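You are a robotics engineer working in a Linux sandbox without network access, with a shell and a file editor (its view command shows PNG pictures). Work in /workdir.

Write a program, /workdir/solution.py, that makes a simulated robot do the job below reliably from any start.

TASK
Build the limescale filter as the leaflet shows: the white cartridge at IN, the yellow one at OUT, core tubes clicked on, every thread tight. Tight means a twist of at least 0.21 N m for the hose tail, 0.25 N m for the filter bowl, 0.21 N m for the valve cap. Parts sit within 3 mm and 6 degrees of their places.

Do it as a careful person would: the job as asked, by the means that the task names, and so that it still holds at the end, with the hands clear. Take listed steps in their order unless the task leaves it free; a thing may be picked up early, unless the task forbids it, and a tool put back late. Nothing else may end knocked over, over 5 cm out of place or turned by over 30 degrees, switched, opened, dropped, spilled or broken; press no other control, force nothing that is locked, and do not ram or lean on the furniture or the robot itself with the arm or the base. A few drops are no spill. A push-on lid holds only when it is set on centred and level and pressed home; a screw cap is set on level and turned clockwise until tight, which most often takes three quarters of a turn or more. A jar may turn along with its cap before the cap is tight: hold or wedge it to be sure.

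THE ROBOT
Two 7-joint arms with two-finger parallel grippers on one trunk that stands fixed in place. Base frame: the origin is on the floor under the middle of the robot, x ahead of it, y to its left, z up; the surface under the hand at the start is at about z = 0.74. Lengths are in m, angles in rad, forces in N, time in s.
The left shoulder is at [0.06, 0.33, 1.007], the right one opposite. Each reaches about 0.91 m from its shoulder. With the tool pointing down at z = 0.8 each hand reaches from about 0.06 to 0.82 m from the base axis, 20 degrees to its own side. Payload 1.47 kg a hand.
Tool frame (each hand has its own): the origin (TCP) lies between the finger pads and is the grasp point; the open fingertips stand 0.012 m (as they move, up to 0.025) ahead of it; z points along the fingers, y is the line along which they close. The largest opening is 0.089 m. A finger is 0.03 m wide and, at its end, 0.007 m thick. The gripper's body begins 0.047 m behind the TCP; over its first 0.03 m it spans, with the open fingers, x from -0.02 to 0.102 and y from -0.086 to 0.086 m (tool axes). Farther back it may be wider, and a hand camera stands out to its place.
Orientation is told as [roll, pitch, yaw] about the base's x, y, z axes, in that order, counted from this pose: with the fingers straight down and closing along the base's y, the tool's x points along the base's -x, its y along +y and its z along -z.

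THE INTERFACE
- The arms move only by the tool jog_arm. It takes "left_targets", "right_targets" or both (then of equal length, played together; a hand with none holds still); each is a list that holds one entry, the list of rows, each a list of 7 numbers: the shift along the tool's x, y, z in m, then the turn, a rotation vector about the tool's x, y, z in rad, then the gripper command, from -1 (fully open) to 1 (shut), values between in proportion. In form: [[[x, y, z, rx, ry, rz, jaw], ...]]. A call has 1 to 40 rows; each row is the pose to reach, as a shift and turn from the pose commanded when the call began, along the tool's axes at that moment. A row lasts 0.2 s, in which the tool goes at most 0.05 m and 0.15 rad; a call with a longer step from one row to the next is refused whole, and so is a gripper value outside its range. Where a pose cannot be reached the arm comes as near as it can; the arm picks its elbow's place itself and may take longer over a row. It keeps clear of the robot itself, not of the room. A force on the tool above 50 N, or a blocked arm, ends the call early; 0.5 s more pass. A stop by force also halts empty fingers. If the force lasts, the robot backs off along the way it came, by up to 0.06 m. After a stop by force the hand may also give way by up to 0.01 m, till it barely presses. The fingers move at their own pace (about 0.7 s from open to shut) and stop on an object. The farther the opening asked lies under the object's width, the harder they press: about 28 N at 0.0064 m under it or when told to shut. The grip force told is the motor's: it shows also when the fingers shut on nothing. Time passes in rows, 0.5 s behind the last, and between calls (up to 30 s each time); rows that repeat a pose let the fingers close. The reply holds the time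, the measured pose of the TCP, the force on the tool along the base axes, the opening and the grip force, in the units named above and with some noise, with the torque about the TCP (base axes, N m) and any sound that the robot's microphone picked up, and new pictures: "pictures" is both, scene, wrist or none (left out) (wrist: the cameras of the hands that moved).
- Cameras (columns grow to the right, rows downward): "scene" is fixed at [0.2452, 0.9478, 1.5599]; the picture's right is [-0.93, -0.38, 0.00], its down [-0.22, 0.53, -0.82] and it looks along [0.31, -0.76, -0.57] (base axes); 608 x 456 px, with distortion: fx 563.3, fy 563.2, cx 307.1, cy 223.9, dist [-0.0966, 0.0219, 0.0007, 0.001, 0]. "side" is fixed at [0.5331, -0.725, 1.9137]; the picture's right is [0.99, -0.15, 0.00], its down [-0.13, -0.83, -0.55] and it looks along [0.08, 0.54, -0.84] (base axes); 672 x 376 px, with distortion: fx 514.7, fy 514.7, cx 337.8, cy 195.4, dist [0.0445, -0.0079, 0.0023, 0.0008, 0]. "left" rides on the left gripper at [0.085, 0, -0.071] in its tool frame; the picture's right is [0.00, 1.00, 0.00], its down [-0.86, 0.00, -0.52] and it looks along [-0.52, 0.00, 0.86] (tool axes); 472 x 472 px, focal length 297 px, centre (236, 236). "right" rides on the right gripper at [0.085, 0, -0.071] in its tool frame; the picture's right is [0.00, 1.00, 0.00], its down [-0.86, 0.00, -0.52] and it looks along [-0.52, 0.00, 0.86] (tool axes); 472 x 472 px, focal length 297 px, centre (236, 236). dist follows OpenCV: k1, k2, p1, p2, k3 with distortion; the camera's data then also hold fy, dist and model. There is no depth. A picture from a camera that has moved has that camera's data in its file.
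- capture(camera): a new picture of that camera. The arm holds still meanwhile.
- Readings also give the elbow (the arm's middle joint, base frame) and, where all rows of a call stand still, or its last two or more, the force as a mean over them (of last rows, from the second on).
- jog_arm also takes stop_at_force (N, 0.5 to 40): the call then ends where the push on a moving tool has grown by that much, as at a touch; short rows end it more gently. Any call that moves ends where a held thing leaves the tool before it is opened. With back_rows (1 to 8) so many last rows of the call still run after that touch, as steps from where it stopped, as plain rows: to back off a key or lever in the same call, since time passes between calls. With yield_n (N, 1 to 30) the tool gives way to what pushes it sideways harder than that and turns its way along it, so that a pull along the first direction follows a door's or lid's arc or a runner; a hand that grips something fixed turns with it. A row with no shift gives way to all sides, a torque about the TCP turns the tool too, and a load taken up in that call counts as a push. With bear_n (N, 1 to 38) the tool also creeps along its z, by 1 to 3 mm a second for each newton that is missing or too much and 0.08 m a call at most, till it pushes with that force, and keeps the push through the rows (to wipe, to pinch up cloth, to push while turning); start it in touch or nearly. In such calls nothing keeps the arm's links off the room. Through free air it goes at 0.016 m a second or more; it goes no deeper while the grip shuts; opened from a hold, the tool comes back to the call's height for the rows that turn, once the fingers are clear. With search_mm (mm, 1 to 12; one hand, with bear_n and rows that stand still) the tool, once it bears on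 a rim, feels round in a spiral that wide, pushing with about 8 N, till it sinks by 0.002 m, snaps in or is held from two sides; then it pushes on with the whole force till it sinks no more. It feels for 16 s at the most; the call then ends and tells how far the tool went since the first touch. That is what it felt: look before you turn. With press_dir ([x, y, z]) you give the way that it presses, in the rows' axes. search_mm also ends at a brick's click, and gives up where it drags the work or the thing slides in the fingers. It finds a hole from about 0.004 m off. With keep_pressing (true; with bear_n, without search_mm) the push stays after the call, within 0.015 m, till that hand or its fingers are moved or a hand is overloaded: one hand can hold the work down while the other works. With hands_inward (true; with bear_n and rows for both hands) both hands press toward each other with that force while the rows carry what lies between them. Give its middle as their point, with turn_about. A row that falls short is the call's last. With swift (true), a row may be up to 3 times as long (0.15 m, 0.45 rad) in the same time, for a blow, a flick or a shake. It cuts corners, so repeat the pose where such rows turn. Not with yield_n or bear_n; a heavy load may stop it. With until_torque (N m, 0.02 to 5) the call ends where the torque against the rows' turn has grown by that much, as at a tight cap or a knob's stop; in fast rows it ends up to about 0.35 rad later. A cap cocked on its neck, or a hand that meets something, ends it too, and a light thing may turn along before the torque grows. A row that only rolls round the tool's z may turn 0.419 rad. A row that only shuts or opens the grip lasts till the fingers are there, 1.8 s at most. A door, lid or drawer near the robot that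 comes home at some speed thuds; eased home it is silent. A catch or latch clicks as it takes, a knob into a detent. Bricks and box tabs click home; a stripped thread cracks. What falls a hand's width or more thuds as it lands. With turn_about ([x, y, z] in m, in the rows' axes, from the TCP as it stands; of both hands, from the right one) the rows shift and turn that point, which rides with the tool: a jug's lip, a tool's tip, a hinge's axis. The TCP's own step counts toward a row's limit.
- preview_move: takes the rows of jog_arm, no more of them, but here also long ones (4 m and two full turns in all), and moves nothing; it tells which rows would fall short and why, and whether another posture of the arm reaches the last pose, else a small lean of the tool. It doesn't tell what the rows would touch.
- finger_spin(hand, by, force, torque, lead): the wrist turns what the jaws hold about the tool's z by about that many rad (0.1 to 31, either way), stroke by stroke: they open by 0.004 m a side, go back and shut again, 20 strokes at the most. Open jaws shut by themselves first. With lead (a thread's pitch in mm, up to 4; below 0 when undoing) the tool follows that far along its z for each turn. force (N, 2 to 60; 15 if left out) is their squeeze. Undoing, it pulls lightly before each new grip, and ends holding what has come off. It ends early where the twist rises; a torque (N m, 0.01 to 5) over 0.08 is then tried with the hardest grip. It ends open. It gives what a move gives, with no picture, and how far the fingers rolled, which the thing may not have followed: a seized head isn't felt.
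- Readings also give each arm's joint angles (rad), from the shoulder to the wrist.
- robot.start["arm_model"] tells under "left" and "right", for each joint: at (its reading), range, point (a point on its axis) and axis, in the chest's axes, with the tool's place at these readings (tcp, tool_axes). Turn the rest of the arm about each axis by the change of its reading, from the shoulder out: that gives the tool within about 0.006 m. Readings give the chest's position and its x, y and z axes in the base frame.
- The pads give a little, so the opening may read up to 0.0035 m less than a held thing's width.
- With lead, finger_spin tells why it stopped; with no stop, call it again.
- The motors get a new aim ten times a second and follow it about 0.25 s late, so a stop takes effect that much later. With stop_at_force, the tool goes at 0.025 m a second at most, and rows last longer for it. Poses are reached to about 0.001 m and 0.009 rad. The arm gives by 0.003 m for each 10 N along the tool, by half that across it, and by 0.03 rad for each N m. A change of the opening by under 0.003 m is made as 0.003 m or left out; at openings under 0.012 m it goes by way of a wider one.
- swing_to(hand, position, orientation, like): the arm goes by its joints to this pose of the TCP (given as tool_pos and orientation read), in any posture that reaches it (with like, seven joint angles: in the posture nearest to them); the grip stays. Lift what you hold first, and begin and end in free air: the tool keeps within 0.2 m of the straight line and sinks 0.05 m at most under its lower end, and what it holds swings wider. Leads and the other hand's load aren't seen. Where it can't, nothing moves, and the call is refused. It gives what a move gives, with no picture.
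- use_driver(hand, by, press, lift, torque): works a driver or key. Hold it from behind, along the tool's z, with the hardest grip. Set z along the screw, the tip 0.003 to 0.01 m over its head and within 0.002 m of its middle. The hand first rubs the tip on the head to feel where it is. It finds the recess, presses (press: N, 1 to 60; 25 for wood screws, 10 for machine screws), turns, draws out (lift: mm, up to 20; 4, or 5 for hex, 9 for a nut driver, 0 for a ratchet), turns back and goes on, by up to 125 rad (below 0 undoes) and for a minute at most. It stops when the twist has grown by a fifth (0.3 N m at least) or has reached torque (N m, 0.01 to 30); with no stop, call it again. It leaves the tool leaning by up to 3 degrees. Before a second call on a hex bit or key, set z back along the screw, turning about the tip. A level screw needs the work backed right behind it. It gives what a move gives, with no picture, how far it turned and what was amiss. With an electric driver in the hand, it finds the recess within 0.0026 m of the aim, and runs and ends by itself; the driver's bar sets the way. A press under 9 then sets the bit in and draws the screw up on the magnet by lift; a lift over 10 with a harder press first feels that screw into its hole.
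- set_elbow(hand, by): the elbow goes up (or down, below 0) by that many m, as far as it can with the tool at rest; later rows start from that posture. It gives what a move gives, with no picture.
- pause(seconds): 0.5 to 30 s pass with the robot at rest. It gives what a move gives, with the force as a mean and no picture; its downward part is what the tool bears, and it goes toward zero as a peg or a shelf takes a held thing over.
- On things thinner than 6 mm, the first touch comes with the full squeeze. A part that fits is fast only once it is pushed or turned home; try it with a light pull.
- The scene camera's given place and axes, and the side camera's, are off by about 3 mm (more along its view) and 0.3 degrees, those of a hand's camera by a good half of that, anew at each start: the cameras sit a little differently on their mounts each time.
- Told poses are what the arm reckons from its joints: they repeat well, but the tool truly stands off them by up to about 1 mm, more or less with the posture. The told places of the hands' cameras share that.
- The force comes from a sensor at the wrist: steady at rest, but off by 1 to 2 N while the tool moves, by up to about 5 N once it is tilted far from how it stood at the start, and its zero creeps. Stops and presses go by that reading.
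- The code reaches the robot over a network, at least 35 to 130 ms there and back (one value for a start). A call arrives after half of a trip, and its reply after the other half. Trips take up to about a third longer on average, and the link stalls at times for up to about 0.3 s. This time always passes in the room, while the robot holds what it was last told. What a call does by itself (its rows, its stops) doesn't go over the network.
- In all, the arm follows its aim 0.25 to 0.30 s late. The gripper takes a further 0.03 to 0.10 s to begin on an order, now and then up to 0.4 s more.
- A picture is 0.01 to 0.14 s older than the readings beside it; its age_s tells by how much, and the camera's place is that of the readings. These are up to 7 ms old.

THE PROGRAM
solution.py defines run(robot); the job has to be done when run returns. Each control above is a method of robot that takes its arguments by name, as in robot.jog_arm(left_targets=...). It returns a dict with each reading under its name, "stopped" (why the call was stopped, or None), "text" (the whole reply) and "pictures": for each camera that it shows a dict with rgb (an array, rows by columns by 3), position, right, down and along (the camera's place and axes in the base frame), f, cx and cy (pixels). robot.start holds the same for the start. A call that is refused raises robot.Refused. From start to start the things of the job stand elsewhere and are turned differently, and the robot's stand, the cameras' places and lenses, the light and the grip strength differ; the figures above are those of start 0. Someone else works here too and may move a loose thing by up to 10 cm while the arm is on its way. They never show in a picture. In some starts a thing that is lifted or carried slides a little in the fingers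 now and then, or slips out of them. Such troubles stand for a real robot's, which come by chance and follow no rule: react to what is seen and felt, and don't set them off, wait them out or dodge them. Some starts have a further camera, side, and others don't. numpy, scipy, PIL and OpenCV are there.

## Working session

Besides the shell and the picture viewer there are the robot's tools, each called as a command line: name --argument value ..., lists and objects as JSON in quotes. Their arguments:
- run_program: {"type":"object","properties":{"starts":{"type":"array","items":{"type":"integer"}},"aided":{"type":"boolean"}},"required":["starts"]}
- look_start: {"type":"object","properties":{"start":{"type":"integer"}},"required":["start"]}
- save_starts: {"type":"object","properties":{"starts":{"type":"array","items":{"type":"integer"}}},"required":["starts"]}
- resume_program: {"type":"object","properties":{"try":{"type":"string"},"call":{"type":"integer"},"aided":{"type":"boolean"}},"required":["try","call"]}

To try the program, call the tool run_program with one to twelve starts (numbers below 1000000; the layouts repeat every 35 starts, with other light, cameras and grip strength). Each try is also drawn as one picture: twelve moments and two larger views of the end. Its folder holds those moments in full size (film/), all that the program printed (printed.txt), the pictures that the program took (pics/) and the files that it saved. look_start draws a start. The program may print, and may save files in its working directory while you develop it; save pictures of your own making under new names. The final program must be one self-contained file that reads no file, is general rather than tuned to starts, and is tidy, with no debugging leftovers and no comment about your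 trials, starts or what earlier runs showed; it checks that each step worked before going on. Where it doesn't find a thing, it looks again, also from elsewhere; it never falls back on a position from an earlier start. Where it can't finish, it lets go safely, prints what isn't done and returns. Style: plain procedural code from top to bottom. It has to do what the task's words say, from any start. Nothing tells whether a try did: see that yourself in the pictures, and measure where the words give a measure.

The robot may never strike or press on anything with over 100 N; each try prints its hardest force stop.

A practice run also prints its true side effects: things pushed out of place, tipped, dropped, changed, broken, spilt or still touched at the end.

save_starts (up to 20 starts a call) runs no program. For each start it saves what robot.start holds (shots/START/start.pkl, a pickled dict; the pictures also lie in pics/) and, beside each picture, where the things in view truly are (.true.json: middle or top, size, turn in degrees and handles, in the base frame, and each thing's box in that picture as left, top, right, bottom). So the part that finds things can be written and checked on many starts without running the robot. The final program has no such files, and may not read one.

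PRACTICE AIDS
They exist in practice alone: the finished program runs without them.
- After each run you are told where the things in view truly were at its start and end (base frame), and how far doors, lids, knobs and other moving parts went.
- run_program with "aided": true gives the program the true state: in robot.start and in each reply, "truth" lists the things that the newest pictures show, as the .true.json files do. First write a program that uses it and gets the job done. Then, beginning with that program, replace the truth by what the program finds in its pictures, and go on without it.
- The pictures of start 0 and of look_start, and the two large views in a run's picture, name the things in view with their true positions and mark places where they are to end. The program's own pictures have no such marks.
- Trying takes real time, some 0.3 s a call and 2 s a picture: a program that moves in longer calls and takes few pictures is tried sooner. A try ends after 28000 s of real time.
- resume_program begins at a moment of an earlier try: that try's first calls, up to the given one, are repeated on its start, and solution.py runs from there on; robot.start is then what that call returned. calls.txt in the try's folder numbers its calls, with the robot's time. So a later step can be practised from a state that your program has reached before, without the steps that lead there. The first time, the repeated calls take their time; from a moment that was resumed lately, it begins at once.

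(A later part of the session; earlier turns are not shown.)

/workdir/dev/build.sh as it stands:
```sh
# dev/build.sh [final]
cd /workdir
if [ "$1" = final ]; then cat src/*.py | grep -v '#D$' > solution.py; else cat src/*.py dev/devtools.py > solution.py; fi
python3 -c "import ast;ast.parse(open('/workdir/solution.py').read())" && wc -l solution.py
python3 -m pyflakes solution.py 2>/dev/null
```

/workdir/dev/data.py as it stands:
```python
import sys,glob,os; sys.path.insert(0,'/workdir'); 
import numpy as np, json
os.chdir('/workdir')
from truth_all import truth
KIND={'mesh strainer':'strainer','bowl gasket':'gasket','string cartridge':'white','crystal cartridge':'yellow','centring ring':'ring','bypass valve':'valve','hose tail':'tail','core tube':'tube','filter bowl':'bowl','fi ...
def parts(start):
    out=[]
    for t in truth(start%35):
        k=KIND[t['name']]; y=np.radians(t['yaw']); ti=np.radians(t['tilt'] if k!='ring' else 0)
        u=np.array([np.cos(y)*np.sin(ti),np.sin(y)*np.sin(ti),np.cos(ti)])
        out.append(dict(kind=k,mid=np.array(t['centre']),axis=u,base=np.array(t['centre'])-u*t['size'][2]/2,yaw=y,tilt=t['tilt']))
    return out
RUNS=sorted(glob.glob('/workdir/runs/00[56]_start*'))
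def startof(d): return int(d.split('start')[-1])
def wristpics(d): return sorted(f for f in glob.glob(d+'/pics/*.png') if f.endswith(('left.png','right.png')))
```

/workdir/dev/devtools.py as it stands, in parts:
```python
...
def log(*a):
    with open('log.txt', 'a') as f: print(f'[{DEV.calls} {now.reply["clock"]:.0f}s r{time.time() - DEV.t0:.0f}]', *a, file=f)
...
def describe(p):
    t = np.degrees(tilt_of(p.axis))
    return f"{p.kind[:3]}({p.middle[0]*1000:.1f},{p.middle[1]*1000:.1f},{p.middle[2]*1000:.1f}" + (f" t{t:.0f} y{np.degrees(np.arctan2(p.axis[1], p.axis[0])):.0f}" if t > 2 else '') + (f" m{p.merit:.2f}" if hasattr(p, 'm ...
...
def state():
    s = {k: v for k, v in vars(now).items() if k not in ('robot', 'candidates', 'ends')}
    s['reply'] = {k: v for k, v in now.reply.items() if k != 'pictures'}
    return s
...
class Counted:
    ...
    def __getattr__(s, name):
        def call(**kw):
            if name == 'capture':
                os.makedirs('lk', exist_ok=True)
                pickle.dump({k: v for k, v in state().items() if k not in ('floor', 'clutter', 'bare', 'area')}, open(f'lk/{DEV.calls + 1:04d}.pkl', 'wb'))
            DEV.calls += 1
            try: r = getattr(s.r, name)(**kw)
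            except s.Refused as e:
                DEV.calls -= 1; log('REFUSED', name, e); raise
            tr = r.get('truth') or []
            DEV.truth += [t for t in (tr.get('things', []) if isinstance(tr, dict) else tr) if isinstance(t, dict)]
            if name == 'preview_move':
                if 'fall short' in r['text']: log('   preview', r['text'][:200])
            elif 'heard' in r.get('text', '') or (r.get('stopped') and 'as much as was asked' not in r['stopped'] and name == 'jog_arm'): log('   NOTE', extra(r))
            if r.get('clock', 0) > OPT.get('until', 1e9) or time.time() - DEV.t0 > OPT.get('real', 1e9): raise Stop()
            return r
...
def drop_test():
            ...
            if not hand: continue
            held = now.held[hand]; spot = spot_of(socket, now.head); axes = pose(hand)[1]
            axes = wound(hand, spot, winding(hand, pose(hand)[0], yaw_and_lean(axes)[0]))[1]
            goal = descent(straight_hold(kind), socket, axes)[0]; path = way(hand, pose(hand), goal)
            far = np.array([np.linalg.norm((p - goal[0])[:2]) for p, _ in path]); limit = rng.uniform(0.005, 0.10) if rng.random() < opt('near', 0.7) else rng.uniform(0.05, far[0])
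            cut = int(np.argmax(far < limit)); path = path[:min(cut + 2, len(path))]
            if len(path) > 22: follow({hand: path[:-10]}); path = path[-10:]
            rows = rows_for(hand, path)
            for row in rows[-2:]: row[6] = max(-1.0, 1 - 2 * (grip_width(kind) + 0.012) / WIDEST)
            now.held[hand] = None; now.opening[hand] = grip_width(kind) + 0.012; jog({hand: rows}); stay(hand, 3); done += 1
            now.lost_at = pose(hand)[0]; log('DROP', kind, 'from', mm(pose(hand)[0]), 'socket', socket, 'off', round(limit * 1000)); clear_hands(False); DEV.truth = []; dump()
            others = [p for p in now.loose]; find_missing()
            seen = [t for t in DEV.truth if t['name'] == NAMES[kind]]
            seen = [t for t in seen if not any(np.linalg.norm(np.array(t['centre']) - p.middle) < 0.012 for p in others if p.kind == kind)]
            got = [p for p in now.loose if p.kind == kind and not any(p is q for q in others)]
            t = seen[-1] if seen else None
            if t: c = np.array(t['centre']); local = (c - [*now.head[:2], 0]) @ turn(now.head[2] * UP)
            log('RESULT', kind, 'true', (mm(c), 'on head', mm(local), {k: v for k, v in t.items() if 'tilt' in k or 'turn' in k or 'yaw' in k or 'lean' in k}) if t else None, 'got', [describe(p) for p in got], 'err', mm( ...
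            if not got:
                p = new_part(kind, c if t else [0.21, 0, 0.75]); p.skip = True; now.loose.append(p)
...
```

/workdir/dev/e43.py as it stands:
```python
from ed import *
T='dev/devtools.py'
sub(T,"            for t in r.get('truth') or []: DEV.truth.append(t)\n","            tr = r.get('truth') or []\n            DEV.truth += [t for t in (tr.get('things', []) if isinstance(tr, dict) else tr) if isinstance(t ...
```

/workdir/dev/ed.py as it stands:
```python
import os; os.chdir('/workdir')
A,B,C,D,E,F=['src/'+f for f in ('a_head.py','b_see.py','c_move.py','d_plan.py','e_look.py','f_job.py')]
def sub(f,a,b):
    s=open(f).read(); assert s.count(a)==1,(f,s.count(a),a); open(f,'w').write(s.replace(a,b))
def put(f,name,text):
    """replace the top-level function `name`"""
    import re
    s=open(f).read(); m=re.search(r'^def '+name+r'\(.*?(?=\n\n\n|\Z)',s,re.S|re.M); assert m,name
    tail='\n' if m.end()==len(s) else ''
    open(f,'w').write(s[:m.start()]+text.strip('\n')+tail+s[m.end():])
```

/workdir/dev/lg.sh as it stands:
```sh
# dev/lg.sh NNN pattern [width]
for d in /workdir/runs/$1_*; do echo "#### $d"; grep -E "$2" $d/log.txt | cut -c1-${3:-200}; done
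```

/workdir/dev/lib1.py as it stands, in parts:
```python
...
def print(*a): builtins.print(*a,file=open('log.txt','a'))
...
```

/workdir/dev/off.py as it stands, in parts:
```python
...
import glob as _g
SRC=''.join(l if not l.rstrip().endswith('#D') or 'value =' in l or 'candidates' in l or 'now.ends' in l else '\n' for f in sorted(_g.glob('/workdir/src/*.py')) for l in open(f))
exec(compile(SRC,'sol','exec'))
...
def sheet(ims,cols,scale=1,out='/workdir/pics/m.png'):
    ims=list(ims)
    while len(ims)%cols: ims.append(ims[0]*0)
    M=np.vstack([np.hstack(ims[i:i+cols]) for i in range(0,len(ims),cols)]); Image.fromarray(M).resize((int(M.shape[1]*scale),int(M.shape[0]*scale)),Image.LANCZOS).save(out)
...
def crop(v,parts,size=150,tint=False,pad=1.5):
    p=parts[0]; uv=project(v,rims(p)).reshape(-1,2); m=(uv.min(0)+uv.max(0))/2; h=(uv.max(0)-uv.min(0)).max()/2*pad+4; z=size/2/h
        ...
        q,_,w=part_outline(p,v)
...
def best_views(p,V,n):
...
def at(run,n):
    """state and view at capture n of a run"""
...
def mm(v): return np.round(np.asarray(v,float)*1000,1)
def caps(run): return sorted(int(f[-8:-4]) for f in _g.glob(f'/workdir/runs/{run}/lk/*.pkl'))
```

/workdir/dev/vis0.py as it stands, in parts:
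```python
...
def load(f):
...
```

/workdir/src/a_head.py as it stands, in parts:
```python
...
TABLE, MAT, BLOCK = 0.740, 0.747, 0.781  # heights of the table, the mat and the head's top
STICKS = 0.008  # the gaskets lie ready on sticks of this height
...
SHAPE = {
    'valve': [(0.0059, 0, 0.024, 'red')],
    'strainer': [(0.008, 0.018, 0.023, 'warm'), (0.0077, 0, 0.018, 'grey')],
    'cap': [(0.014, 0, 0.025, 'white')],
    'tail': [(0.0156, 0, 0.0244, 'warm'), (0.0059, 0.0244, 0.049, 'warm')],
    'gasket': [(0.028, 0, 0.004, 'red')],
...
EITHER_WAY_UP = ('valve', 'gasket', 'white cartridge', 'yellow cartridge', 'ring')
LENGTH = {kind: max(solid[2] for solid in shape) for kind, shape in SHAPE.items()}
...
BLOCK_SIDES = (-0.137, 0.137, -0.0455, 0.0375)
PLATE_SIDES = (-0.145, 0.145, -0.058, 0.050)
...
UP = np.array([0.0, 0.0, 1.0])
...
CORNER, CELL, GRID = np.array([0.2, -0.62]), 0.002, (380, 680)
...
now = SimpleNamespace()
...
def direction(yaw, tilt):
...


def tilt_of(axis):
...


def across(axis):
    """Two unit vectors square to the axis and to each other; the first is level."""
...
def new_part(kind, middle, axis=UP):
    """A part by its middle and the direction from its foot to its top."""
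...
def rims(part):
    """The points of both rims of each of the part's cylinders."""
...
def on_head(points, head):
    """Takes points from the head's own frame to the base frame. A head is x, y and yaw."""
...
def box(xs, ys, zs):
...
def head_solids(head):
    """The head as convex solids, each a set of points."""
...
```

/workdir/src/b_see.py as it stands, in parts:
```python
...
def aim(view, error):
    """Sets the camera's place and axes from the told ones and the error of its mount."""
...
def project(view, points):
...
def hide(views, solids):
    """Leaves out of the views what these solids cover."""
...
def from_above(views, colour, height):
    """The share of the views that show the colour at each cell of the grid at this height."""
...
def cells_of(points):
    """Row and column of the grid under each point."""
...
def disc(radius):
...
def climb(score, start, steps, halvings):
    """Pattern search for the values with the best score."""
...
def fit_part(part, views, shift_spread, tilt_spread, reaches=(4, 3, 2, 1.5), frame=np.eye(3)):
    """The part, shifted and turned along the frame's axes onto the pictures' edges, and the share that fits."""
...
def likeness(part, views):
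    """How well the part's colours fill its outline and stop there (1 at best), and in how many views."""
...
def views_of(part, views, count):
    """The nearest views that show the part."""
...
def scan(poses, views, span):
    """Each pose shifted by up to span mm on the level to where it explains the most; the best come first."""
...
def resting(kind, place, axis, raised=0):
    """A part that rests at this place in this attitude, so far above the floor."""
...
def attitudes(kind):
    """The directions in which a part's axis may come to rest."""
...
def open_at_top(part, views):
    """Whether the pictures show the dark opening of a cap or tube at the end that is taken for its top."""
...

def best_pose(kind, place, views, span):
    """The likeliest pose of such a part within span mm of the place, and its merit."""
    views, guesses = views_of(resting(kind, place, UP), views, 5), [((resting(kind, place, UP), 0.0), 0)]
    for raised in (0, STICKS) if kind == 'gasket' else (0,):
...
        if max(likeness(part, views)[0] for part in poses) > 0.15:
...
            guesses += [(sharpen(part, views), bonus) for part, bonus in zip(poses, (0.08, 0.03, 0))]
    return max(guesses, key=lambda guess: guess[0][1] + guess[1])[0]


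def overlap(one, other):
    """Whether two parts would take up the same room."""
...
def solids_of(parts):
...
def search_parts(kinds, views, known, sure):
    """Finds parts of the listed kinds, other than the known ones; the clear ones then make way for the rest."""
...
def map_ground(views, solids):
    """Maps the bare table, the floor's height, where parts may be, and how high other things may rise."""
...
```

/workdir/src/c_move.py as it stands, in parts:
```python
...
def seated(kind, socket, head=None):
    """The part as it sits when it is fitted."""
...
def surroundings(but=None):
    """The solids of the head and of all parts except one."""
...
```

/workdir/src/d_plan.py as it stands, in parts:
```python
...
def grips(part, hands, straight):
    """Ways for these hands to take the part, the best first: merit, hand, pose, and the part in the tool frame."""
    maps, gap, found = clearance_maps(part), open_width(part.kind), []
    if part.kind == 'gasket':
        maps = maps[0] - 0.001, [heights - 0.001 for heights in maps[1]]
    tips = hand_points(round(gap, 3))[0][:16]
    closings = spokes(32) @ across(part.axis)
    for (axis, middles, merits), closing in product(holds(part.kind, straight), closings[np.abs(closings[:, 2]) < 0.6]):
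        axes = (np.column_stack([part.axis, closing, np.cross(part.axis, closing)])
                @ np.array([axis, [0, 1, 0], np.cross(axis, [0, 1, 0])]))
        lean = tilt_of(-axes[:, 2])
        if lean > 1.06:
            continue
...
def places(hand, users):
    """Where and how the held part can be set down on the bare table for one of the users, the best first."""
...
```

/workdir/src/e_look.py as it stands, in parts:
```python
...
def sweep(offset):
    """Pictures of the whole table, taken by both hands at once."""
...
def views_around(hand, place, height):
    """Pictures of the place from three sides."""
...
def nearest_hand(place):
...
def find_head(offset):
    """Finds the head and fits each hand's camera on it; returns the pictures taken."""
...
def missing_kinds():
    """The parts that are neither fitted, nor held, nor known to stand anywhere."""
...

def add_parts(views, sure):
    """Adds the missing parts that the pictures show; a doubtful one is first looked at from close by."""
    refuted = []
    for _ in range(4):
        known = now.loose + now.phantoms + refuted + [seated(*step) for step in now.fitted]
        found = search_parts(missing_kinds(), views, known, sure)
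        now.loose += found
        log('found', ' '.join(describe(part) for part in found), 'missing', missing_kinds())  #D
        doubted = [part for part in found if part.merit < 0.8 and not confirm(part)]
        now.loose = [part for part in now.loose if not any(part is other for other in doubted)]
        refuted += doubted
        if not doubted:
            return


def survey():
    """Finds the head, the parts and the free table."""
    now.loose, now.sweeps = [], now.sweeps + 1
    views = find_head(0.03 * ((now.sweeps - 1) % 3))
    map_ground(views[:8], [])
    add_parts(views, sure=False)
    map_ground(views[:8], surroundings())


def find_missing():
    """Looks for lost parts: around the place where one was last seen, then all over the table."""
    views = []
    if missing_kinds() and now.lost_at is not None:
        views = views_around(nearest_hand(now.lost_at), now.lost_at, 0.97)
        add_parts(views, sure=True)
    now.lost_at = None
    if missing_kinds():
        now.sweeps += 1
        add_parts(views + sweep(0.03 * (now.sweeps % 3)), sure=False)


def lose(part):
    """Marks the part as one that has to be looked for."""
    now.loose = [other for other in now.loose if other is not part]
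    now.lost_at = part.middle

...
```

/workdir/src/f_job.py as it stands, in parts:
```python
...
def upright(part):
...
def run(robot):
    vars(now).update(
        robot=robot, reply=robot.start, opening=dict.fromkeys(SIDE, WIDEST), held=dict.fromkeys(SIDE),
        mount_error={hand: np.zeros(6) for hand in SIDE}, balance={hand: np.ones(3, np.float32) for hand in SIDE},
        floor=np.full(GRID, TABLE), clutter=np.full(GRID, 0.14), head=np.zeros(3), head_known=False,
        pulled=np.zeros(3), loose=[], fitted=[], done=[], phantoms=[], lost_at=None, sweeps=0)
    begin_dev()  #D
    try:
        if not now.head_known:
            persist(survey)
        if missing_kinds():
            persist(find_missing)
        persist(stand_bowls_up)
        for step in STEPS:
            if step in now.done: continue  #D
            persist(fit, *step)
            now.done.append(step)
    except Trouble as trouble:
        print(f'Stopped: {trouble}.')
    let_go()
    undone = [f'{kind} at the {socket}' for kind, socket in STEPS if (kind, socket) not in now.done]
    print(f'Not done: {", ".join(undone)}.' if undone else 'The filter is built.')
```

```bash
cd /workdir; sh dev/lg.sh 025 'DROP|RESULT|TROUBLE|confirm|END|swing|Error' 230
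```

```text
#### /workdir/runs/025_start175
[45 90s r152] DROP tube from [704.9 -69.1 874. ] socket OUT neck off 12
[77 130s r214]    confirm tub(834.0,18.1,747.0 t90 y-90 m0.67) -> tub(836.1,15.5,747.0 t90 y90) 0.59 3
[87 149s r241]    confirm tub(834.3,-61.3,747.0 t91 y89 m0.74) -> tub(834.8,-39.8,747.0 t91 y90) 0.76 3
[87 149s r241] RESULT tube true (array([689., -82., 804.]), 'on head', array([ 64.1, -15.3, 804. ]), {'yaw': -20.0, 'tilt': 90}) got ['tub(834.8,-39.8,747.0 t91 y90 m0.74)'] err 162.2
[99 175s r280] DROP white cartridge from [699.5  18.8 929. ] socket IN neck off 16
[118 198s r321] RESULT white cartridge true (array([810., -32., 777.]), 'on head', array([ 14.1, 105.7, 777. ]), {'yaw': 39.0, 'tilt': 117}) got ['whi(251.4,516.3,757.3 t89 y90 m0.83)'] err 783.0
[129 225s r358] DROP yellow cartridge from [700.4 -37.5 929.2] socket OUT neck off 81
[138 235s r369] RESULT yellow cartridge true (array([594.,  -1., 779.]), 'on head', array([ -16.8, -110.4,  779. ]), {'yaw': -54.0, 'tilt': 180}) got ['yel(594.2,-0.9,778.8 m1.01)'] err 0.3
[149 263s r405] DROP ring from [703.8  33.8 895. ] socket IN neck off 36
[158 273s r418] RESULT ring true (array([611.,  34., 753.]), 'on head', array([-51.8, -93.4, 753. ]), {'yaw': 105.0, 'tilt': 0}) got ['rin(612.3,33.4,752.9 m1.22)'] err 1.4
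[158 273s r418] END real 418
#### /workdir/runs/025_start176
[44 86s r150] DROP ring from [671.5   5.1 896.4] socket OUT neck off 94
[53 95s r164] RESULT ring true (array([606., -37., 753.]), 'on head', array([123.7, -84.2, 753. ]), {'yaw': 140.0, 'tilt': 180}) got ['rin(606.7,-36.1,753.0 m1.30)'] err 1.2
[59 100s r176] TROUBLE the bowl is not where it was
[78 127s r219] DROP valve from [627.3 100.6 842.2] socket valve port off 99
[88 139s r236] RESULT valve true (array([554., 131., 759.]), 'on head', array([ -43.8, -138. ,  759. ]), {'yaw': -171.0, 'tilt': 0}) got ['val(554.9,131.8,759.0 m1.29)'] err 1.2
[97 153s r259] DROP strainer from [692.4 203.8 844.1] socket IN port off 25
[107 163s r276] RESULT strainer true (array([570., 140., 755.]), 'on head', array([ -52.9, -122. ,  755. ]), {'yaw': -83.0, 'tilt': 90}) got ['str(570.8,141.2,755.0 t92 y-175 m1.03)'] err 1.5
[117 178s r301] DROP cap from [661.1  85.7 847.8] socket valve port off 40
[127 191s r319] RESULT cap true None got ['cap(597.8,123.6,761.1 t83 y-179 m1.12)'] err None
[127 191s r319] END real 319
#### /workdir/runs/025_start180
[44 81s r134]    confirm str(491.0,15.9,758.4 m0.75) -> str(492.5,15.1,759.1) 1.0 3
[54 96s r158] DROP valve from [636.5  74.2 843.7] socket valve port off 68
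[64 106s r174] RESULT valve true (array([573.,  48., 759.]), 'on head', array([ 32. , -90.5, 759. ]), {'yaw': -12.0, 'tilt': 0}) got ['val(573.1,46.1,759.0 m1.21)'] err 1.9
[73 120s r194] DROP strainer from [655.3 -45.8 844. ] socket OUT port off 22
[84 136s r216] RESULT strainer true (array([543.,   2., 755.]), 'on head', array([  80.5, -116.2,  755. ]), {'yaw': -110.0, 'tilt': 90}) got ['str(542.9,1.6,755.1 t95 y-20 m1.09)'] err 0.4
[95 156s r243] DROP cap from [635.7  74.6 848.5] socket valve port off 33
[105 166s r259] RESULT cap true None got ['cap(584.6,84.6,759.6 m1.21)'] err None
[115 182s r288] DROP tail from [612.1   7.3 844.1] socket OUT port off 109
[138 208s r335] RESULT tail true (array([579.,  52., 762.]), 'on head', array([ 27.5, -84.9, 762. ]), {'yaw': -54.0, 'tilt': 110}) got [] err None
[138 208s r335] END real 335
#### /workdir/runs/025_start207
[43 79s r133]    confirm str(478.4,106.4,753.6 m0.78) -> str(478.1,106.4,753.2) 0.96 3
[65 110s r178]    confirm rin(404.2,-396.6,745.8 m0.72) -> rin(404.2,-398.2,745.9) 1.12 3
[75 126s r202] DROP strainer from [633.4 -95.9 843.6] socket IN port off 89
[85 136s r219] RESULT strainer true (array([585., -62., 758.]), 'on head', array([-59.6,  76.8, 758. ]), {'yaw': 71.0, 'tilt': 0}) got ['str(585.9,-62.6,758.3 m0.90)'] err 1.1
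[95 157s r248] DROP cap from [656.1  -1.8 848.8] socket valve port off 82
[106 173s r272] RESULT cap true None got ['cap(594.5,-7.4,759.4 m1.13)'] err None
[118 194s r305] DROP tail from [644.1 -88.5 847.2] socket IN port off 95
[141 222s r356] RESULT tail true (array([593., -70., 762.]), 'on head', array([-67.8,  69. , 762. ]), {'yaw': -164.0, 'tilt': 110}) got [] err None
[155 248s r391] DROP gasket from [653.2 165.1 850.7] socket OUT neck off 145
[165 258s r405] RESULT gasket true (array([650., 206., 749.]), 'on head', array([206.3,   3.6, 749. ]), {'yaw': -97.0, 'tilt': 0}) got ['gas(651.2,206.7,748.9 m1.15)'] err 1.4
[165 258s r405] END real 405
```

```bash
cd /workdir/dev; cat > drops.py <<'E'
from off import *
import re,glob
def drops(pattern):
    out=[]
    for d in sorted(glob.glob('/workdir/runs/'+pattern)):
        run=d.split('/')[-1]; a=None
        for l in open(d+'/log.txt'):
            if ' DROP ' in l: a=int(l[1:].split()[0]); kind=re.search(r'DROP (.*) from',l)[1]
            if ' RESULT ' in l:
                m=re.search(r'true \(array\(\[(.*?)\]\)',l); t=re.search(r"'tilt': (\d+)",l); e=re.search(r'err (\S+)',l)[1]
                out.append(SimpleNamespace(run=run,a=a,b=int(l[1:].split()[0]),kind=kind,true=np.array([float(x) for x in m[1].split(',')])/1000 if m else None,tilt=int(t[1]) if t else None,ok=('got []' not in l) and (e=='None' or float(e)<6),line=l))
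    return out
def views_of_drop(c):
    ns=[n for n in caps(c.run) if c.a<n<=c.b]; V=[at(c.run,n) for n in ns]; at(c.run,ns[0]); return V
if __name__=='__main__':
    ims=[]
    for c in drops(sys.argv[1]):
        if c.ok: continue
        V=views_of_drop(c)[:3]; print(c.run,c.a,c.kind,mm(c.true) if c.true is not None else None,c.tilt)
        p=new_part(c.kind,c.true if c.true is not None else now.lost_at*[1,1,0]+[0,0,.77]); 
        for v in V:
            uv=project(v,p.middle); z=210/(0.16*v.focal/((p.middle-v.eye)@v.axes[:,2])); M=np.array([[-z,0,105+z*uv[0]],[0,-z,105+z*uv[1]]])
            ims.append(cv2.warpAffine((255*(v.rgb/255.)**0.75).astype(np.uint8),M,(210,210),flags=cv2.INTER_CUBIC))
    sheet(ims,6)
E
python3 drops.py '025_*'
```

```text
025_start175 45 tube [689. -82. 804.] 90
025_start175 99 white cartridge [810. -32. 777.] 117
025_start180 115 tail [579.  52. 762.] 110
025_start207 118 tail [593. -70. 762.] 110
```

View /workdir/pics/m.png

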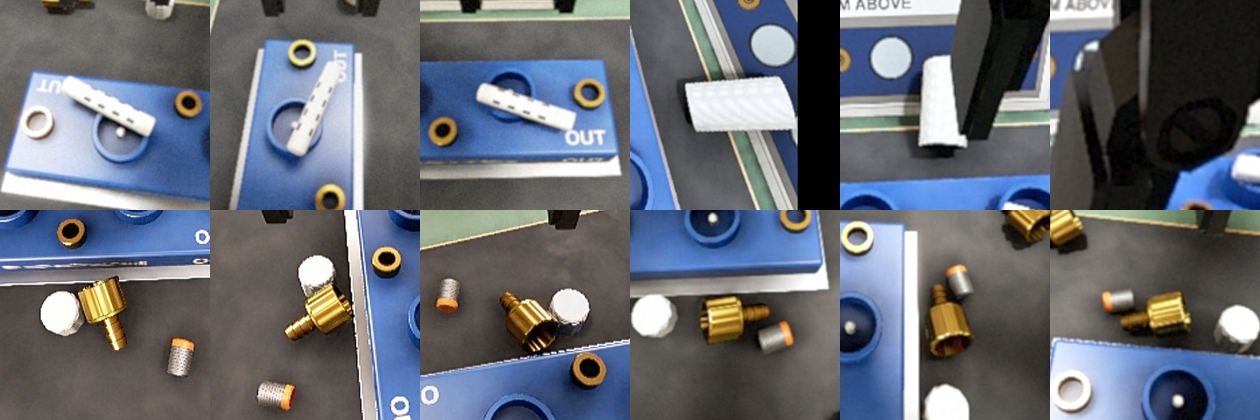

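```bash
cd /workdir/dev; sed -i "s/'value =' in l or //" off.py; cat > t27.py <<'E'
from drops import *
ims=[]
for c in drops('025_*'):
    if c.ok: continue
    V=views_of_drop(c); now.candidates=[]; known=now.loose+now.phantoms
    print(c.run,c.kind,mm(c.true),'area',now.area[cells_of(c.true)],[ (p.kind,mm(p.middle)) for p in known if np.linalg.norm(p.middle-c.true)<.06])
    f=search_parts([c.kind],V[:3],known,False); print('  ',[(mm(p.middle),round(m,2),[overlap(p,q) for q in known].count(True)) for p,m in sorted(now.candidates,key=lambda g:-g[1])[:3]])
    if c.kind=='white cartridge':
        p=new_part(c.kind,[.2514,.5163,.7573],[0,1,0]); hide(V,[])
        ims+=[crop(v,[p],250,pad=4) for v in views_of(p,V,3)]; ims.append(cv2.resize(np.dstack([now.area*120,now.bare*200,(now.floor>.745)*200]).astype(np.uint8)[::-1,::-1],(250,250)))
sheet(ims,4)
E
python3 t27.py
```

```text
025_start175 tube [689. -82. 804.] area 1 []
   [(array([834.1,  18.3, 747. ]), np.float64(0.69), 0), (array([834.1,  18.3, 747. ]), np.float64(0.69), 0), (array([834.1,  18.3, 747. ]), np.float64(0.69), 0)]
025_start175 white cartridge [810. -32. 777.] area 1 [('tube', array([834.8, -39.8, 747. ]))]
   [(array([ 863.9, -127.9,  757.3]), np.float64(0.68), 0), (array([ 863.9, -127.9,  757.3]), np.float64(0.68), 0), (array([ 863.9, -127.9,  757.3]), np.float64(0.68), 0)]
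025_start180 tail [579.  52. 762.] area 1 [('valve', array([573.1,  46.1, 759. ])), ('cap', array([584.6,  84.6, 759.6]))]
   [(array([578.7,  51.1, 761.6]), np.float64(0.95), 1), (array([ 765. , -232.1,  761.2]), np.float64(0.52), 0), (array([ 765. , -232.1,  761.2]), np.float64(0.52), 0)]
025_start207 tail [593. -70. 762.] area 1 [('strainer', array([585.9, -62.6, 758.3]))]
   [(array([593.2, -70.9, 761.5]), np.float64(0.83), 1), (array([593.2, -70.9, 761.5]), np.float64(0.83), 1), (array([593.2, -70.9, 761.5]), np.float64(0.83), 1)]
```

View /workdir/pics/m.png

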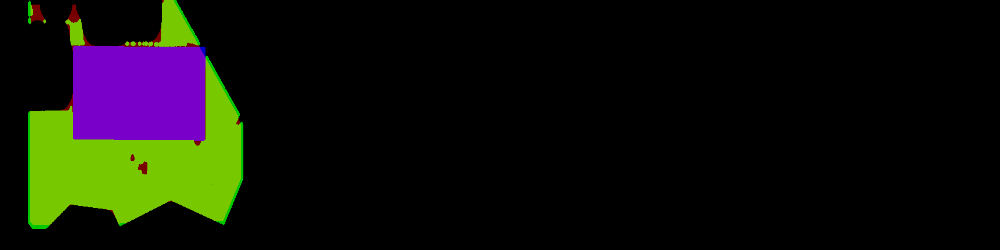

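```bash
cd /workdir/dev; cat > e44.py <<'E'
from ed import *
put(B,'seeds','''
def colour_match(kind, views, height):
    """For each cell, how well the views agree on the kind's first colour at this height, over about its width."""
    radius, _, _, colour = SHAPE[kind][0]
    outer = disc(radius + 0.008).astype(np.float32)
    distance = CELL * np.hypot(*(np.indices(outer.shape) - len(outer) // 2))
    inner = ((distance <= radius) & (distance >= (kind == 'gasket') * 0.022)).astype(np.float32)
    kernel = inner / inner.sum() - 1.2 * (outer - inner) / (outer - inner).sum()
    return cv2.filter2D(from_above(views, colour, height) ** 1.5, -1, kernel) * now.area


def peaks(match, count):
    cells = np.argwhere((match == cv2.dilate(match, disc(0.022))) & (match > 0.04))
    return sorted(map(tuple, cells), key=lambda cell: -match[cell])[:count]


def resting_seeds(kind, views, count):
    """Places where such a part may stand or lie on the floor."""
    radius, low, high, _ = SHAPE[kind][0]
    base = (TABLE + MAT) / 2
    heights = [0.014] if kind == 'gasket' else [0.8 * low + 0.2 * high, high]
    standing = np.mean([colour_match(kind, views, base + height) for height in heights], axis=0)
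    match = np.maximum(standing, colour_match(kind, views, base + min(radius, high)))
    return [CORNER + CELL * np.array(cell) for cell in peaks(match, count)]


def fallen_seeds(kind, views, count):
    """Points at any height where such a part may have come to rest."""
    heights = np.arange(MAT, 0.83, 0.008)
    matches = np.array([colour_match(kind, views, height) for height in heights])
    return [np.append(CORNER + CELL * np.array(cell), heights[matches[:, cell[0], cell[1]].argmax()])
            for cell in peaks(matches.max(axis=0), count)]
''')
put(B,'sharpen','''
def sharpen(part, views, free=False):
    """The part fitted to the edges, and its merit by colour and edges together; a free part is not on the floor."""
    uneven = free or np.ptp(now.floor[cells_of(part.middle + 1.3 * (rims(part) - part.middle))]) > 0.001
    tilt = 0.1 if free or 0.7 < tilt_of(part.axis) < 2.5 or (uneven and part.kind == 'ring') else 0.002
    part, share = fit_part(part, views, [0.002, 0.002, 0.001 if uneven else 0.0002], [tilt] * 3)
    if part.kind in ('cap', 'tube') and open_at_top(part, views):
        part, share = fit_part(new_part(part.kind, part.middle, -part.axis), views, [0.001, 0.001, 0.0001], [0.002] * 3)
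    return part, likeness(part, views)[0] + 0.5 * share - 0.1 * (part.axis[2] < -0.7)
''')
put(B,'best_pose','''
def resting_pose(kind, place, views, span):
    """The likeliest pose of such a part on the floor within span mm of the place, and its merit."""
    views, guesses = views_of(resting(kind, place, UP), views, 5), [((resting(kind, place, UP), 0.0), 0)]
    for raised in (0, STICKS) if kind == 'gasket' else (0,):
        poses = scan([resting(kind, place, axis, raised) for axis in attitudes(kind)], views, span)[:4]
        if max(likeness(part, views)[0] for part in poses) > 0.15:
            poses = scan([resting(kind, part.middle, part.axis, raised) for part in poses], views, 6)[:3]
            guesses += [(sharpen(part, views), bonus) for part, bonus in zip(poses, (0.08, 0.03, 0))]
    return max(guesses, key=lambda guess: guess[0][1] + guess[1])[0]


def fallen_pose(kind, point, views):
    """The likeliest pose of such a part near the point in any attitude, and its merit, a little less for that."""
    _, low, high, _ = SHAPE[kind][0]
    views, guesses = views_of(new_part(kind, point), views, 4), [(new_part(kind, point), 0.0)]
    axes = [direction(2 * np.pi * step / count, ring * np.pi / 6)
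            for ring, count in enumerate([1, 6, 12, 16, 12, 6, 1][:4 if kind in EITHER_WAY_UP else 7])
            for step in range(count)]

    def moved(part, changes):
        return new_part(kind, part.middle + changes[:3], part.axis + changes[3:] @ across(part.axis))

    poses = [new_part(kind, point + (LENGTH[kind] - low - high) / 2 * axis, axis) for axis in axes]
    for part in scan(poses, views, 28)[:4]:
        if likeness(part, views)[0] > 0.1:
            changes, _ = climb(lambda changes: likeness(moved(part, changes), views)[0], np.zeros(5),
                               [0.005] * 3 + [0.2] * 2, 3)
            seen, merit = sharpen(moved(part, changes), views, free=True)
            guesses.append((seen, merit - 0.1 - 30 * max(TABLE - 0.002 - rims(seen)[..., 2].min(), 0)))
    return max(guesses, key=lambda guess: guess[1])
''')
put(B,'search_parts','''
def look_alikes(kind):
    """The pieces of the head that have colours like this kind's: its ports and the plate's rim, or all of it."""
    solids, (x0, x1, y0, y1) = head_solids(now.head), PLATE_SIDES
    strips = [box([x0, x1], [y0, BLOCK_SIDES[2]], [MAT]), box([x0, x1], [BLOCK_SIDES[3], y1], [MAT]),
              box([x0, BLOCK_SIDES[0]], [y0, y1], [MAT]), box([BLOCK_SIDES[1], x1], [y0, y1], [MAT])]
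    return {'warm': solids[2:5], 'white': [on_head(strip, now.head) for strip in strips],
            'glass': solids}.get(SHAPE[kind][0][3], [])


def doubt(part):
    """What speaks against a part here: that the place looked like it from the first, or else that it has toppled."""
    if now.first_views:
        return max(likeness(part, views_of(part, now.first_views, 4))[0] - 0.1, 0)
    return 0.25 * (LENGTH[part.kind] > 0.06 and part.kind != 'bowl' and tilt_of(part.axis) > 0.7)


def candidates(kind, views, known, count, fallen):
    """Poses and merits of so many things that may be parts of this kind, on the floor or fallen anywhere."""
    hide(views, head_solids(now.head) + solids_of(known))
    guesses = [resting_pose(kind, place, views, 28) for place in resting_seeds(kind, views, count)]
    if fallen:
        hide(views, look_alikes(kind) + solids_of(known))
        guesses += [fallen_pose(kind, point, views) for point in fallen_seeds(kind, views, count)]
    return [(part, merit - doubt(part)) for part, merit in guesses if merit > 0.5]


def search_parts(kinds, views, known, least, fallen):
    """Finds parts of the listed kinds, other than the known ones; the clear ones then make way for the rest."""
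    missing, found = list(kinds), []
    for enough, count in (0.95, 2), (0.75, 4), (0.55, 8):
        guesses = [guess for kind in sorted(set(missing)) if enough >= least
                   for guess in candidates(kind, views, known + found, count * missing.count(kind), fallen and count > 2)]
        for part, merit in sorted(guesses, key=lambda guess: -guess[1]):
            if merit > enough and part.kind in missing and not any(overlap(part, other) for other in known + found):
                missing.remove(part.kind)
                found.append(part)
                part.sure = merit > 0.8 and len(views_of(part, views, 2)) == 2
                part.merit = merit  #D
        now.candidates = getattr(now, 'candidates', []) + guesses  #D
    return found
''')
put(E,'confirm','''
def confirm(part, fallen):
    """Corrects the part's pose from close pictures; tells whether they show it."""
    views = views_around(nearest_hand(part.middle), part.middle, 0.95)
    hide(views, surroundings(part))
    guesses = [resting_pose(part.kind, part.middle, views, 16)]
    if fallen:
        hide(views, look_alikes(part.kind) + surroundings(part)[len(head_solids(now.head)):])
        guesses.append(fallen_pose(part.kind, part.middle, views))
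    seen, merit = max(((seen, merit - doubt(seen)) for seen, merit in guesses), key=lambda guess: guess[1])
    log('   confirm', describe(part), '->', describe(seen), round(merit, 2), len(views))  #D
    if merit > 0.7:
        part.middle, part.axis = seen.middle, seen.axis
    return merit > 0.7
''')
put(E,'add_parts','''
def add_parts(views, least, fallen):
    """Adds the missing parts that the pictures show; a doubtful one is first looked at from close by."""
    refuted = []
    for _ in range(4):
        known = now.loose + now.phantoms + refuted + [seated(*step) for step in now.fitted]
        found = search_parts(missing_kinds(), views, known, least, fallen)
        now.loose += found
        log('found', ' '.join(describe(part) for part in found), 'missing', missing_kinds())  #D
        doubted = [part for part in found if not part.sure and not confirm(part, fallen)]
        now.loose = [part for part in now.loose if not any(part is other for other in doubted)]
        refuted += doubted
        if not doubted:
            return


def drop_moved(views):
    """Forgets the parts that the pictures no longer show in their places."""
    for part in now.loose:
        hide(views, look_alikes(part.kind) + surroundings(part)[len(head_solids(now.head)):])
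        near = views_of(part, views, 3)
        seen, merit = sharpen(part, near)
        if len(near) > 1 and (merit < 0.6 or np.linalg.norm(seen.middle - part.middle) > 0.004):
            log('   moved', describe(part), describe(seen), round(merit, 2), len(near))  #D
            now.loose = [other for other in now.loose if other is not part]
''')
put(E,'survey','''
def survey():
    """Finds the head, the parts and the free table."""
    now.loose, now.first_views, now.sweeps = [], [], now.sweeps + 1
    views = find_head(0.03 * ((now.sweeps - 1) % 3))
    map_ground(views[:8], [])
    add_parts(views, least=0.55, fallen=False)
    map_ground(views[:8], surroundings())
    hide(views, surroundings())
    now.first_views = [] if missing_kinds() else views
''')
put(E,'find_missing','''
def find_missing():
    """Looks for lost parts: around the place where one was last seen, then all over the table."""
    views, place, now.lost_at = [], now.lost_at, None
    if missing_kinds() and place is not None:
        views = views_around(nearest_hand(place), place, 0.97)
        drop_moved(views)
        add_parts(views, least=0.75, fallen=True)
    if missing_kinds():
        now.sweeps += 1
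        views += sweep(0.03 * (now.sweeps % 3))
        drop_moved(views)
        add_parts(views, least=0.55, fallen=True)
    if missing_kinds():
        now.first_views = []
''')
sub(F,"phantoms=[], lost_at=None","phantoms=[], first_views=[], lost_at=None")
sub(F,"""    if part.kind == 'gasket':
        feel_floor""","""    if part.kind == 'gasket' and upright(part):
        feel_floor""")
T='dev/devtools.py'
sub(T,"('robot', 'candidates', 'ends')","('robot', 'candidates', 'ends', 'first_views')")
sub(T,"('floor', 'clutter', 'bare', 'area')","('floor', 'clutter', 'bare', 'area', 'inland')")
sub(T,"""            for row in rows[-2:]: row[6]""","""            rows.append(list(rows[-1]))
            for row in rows[-1 - int(rng.random() < 0.3):]: row[6]""")
s=open('dev/off.py').read().replace("or 'candidates' in l","or 'now.candidates' in l or 'part.merit =' in l"); open('dev/off.py','w').write(s)
E
python3 e44.py; cat >> drops.py <<'E'
def first_views(run):
    st=sorted(glob.glob(f'/workdir/runs/{run}/st/*.pkl'))[1]; n1=int(st[-8:-4]); V=[at(run,n) for n in caps(run)[:14]]
    vars(now).update(pickle.load(gzip.open(st)))
    for v in V: aim(v,now.mount_error[v.hand])
    hide(V,surroundings()); return V
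E
cat > t28.py <<'E'
from drops import *
import off
ims=[]; FV={}
for c in drops(sys.argv[1]):
    if c.ok and len(sys.argv)<3: continue
    if c.run not in FV: FV={c.run:first_views(c.run)}
    V=views_of_drop(c); now.first_views=FV[c.run]; now.candidates=[]; t0=time.time()
    now.loose=[p for p in now.loose if not hasattr(p,'skip') or 1]; n0=len(now.loose); drop_moved(V[:3]); miss=missing_kinds()
    f=search_parts(miss,V[:3],now.loose+now.phantoms,0.75,True); g=[p for p in f if p.kind==c.kind]; how='close'
    if not g and len(V)>=11: f=search_parts(miss,V[:11],now.loose+now.phantoms,0.55,True); g=[p for p in f if p.kind==c.kind]; how='sweep'
    err=mm(min(np.linalg.norm(p.middle-c.true) for p in g)) if g and c.true is not None else None
    print(len(ims)//2,c.run[-3:],c.a,c.kind,mm(c.true) if c.true is not None else None,c.tilt,how,'miss',miss,'| got',[(p.kind[:3],round(np.degrees(tilt_of(p.axis))),round(p.merit,2),p.sure) for p in f],'err',err,'%.0fs'%(time.time()-t0),flush=True)
    p=g[0] if g else new_part(c.kind,c.true if c.true is not None else now.lost_at); hide(V,[])
    ims+=[crop(v,[p],160,pad=2) for v in best_views(p,V[:3] if how=='close' else V,2)]
sheet(ims,8)
E
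python3 t28.py '025_*' all
```

```text
0 175 45 tube [689. -82. 804.] 90 close miss ['tube'] | got [('tub', 88, np.float64(0.9), True)] err 1.8 3s
1 175 99 white cartridge [810. -32. 777.] 117 close miss ['white cartridge'] | got [('whi', 66, np.float64(1.23), False)] err 7.9 2s
2 175 129 yellow cartridge [594.  -1. 779.] 180 close miss ['tube', 'yellow cartridge'] | got [('yel', 0, np.float64(1.01), True), ('tub', 92, np.float64(1.03), True)] err 0.3 4s
3 175 149 ring [611.  34. 753.] 0 close miss ['ring'] | got [('rin', 0, np.float64(1.22), True)] err 1.4 1s
4 176 44 ring [606. -37. 753.] 180 close miss ['ring'] | got [('rin', 0, np.float64(1.3), True)] err 1.2 0s
5 176 78 valve [554. 131. 759.] 0 close miss ['valve'] | got [('val', 0, np.float64(1.29), True)] err 1.2 1s
6 176 97 strainer [570. 140. 755.] 90 close miss ['strainer'] | got [('str', 92, np.float64(1.03), False)] err 1.5 1s
7 176 117 cap None None close miss ['cap'] | got [('cap', 83, np.float64(1.12), True)] err None 1s
8 180 54 valve [573.  48. 759.] 0 close miss ['valve'] | got [('val', 0, np.float64(1.21), True)] err 1.9 0s
9 180 73 strainer [543.   2. 755.] 90 close miss ['strainer'] | got [('str', 95, np.float64(1.09), True)] err 0.4 1s
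10 180 95 cap None None close miss ['cap'] | got [('cap', 0, np.float64(1.21), True)] err None 0s
11 180 115 tail [579.  52. 762.] 110 close miss ['valve', 'strainer', 'tail', 'white cartridge'] | got [('whi', 0, np.float64(1.24), True), ('val', 97, np.float64(1.15), True), ('tai', 111, np.float64(0.95), True), ('str', 86, np.float64(1.16), False)] err 1.7 3s
12 207 75 strainer [585. -62. 758.] 0 close miss ['strainer', 'ring'] | got [('str', 0, np.float64(0.9), True), ('rin', 0, np.float64(0.86), True)] err 1.1 5s
13 207 95 cap None None close miss ['cap'] | got [('cap', 0, np.float64(1.13), True)] err None 1s
14 207 118 tail [593. -70. 762.] 110 close miss ['strainer', 'tail', 'ring'] | got [('str', 91, np.float64(0.94), True), ('tai', 110, np.float64(0.92), True), ('rin', 0, np.float64(0.87), True)] err 1.0 9s
15 207 155 gasket [650. 206. 749.] 0 close miss ['gasket'] | got [('gas', 0, np.float64(1.15), True)] err 1.4 1s
```

```bash
cd /workdir && sh dev/build.sh && wc -l src/*.py solution.py && cat dev/options.json && cat dev/build.sh && ls runs | tail -5
```

```text
2131 solution.py
```

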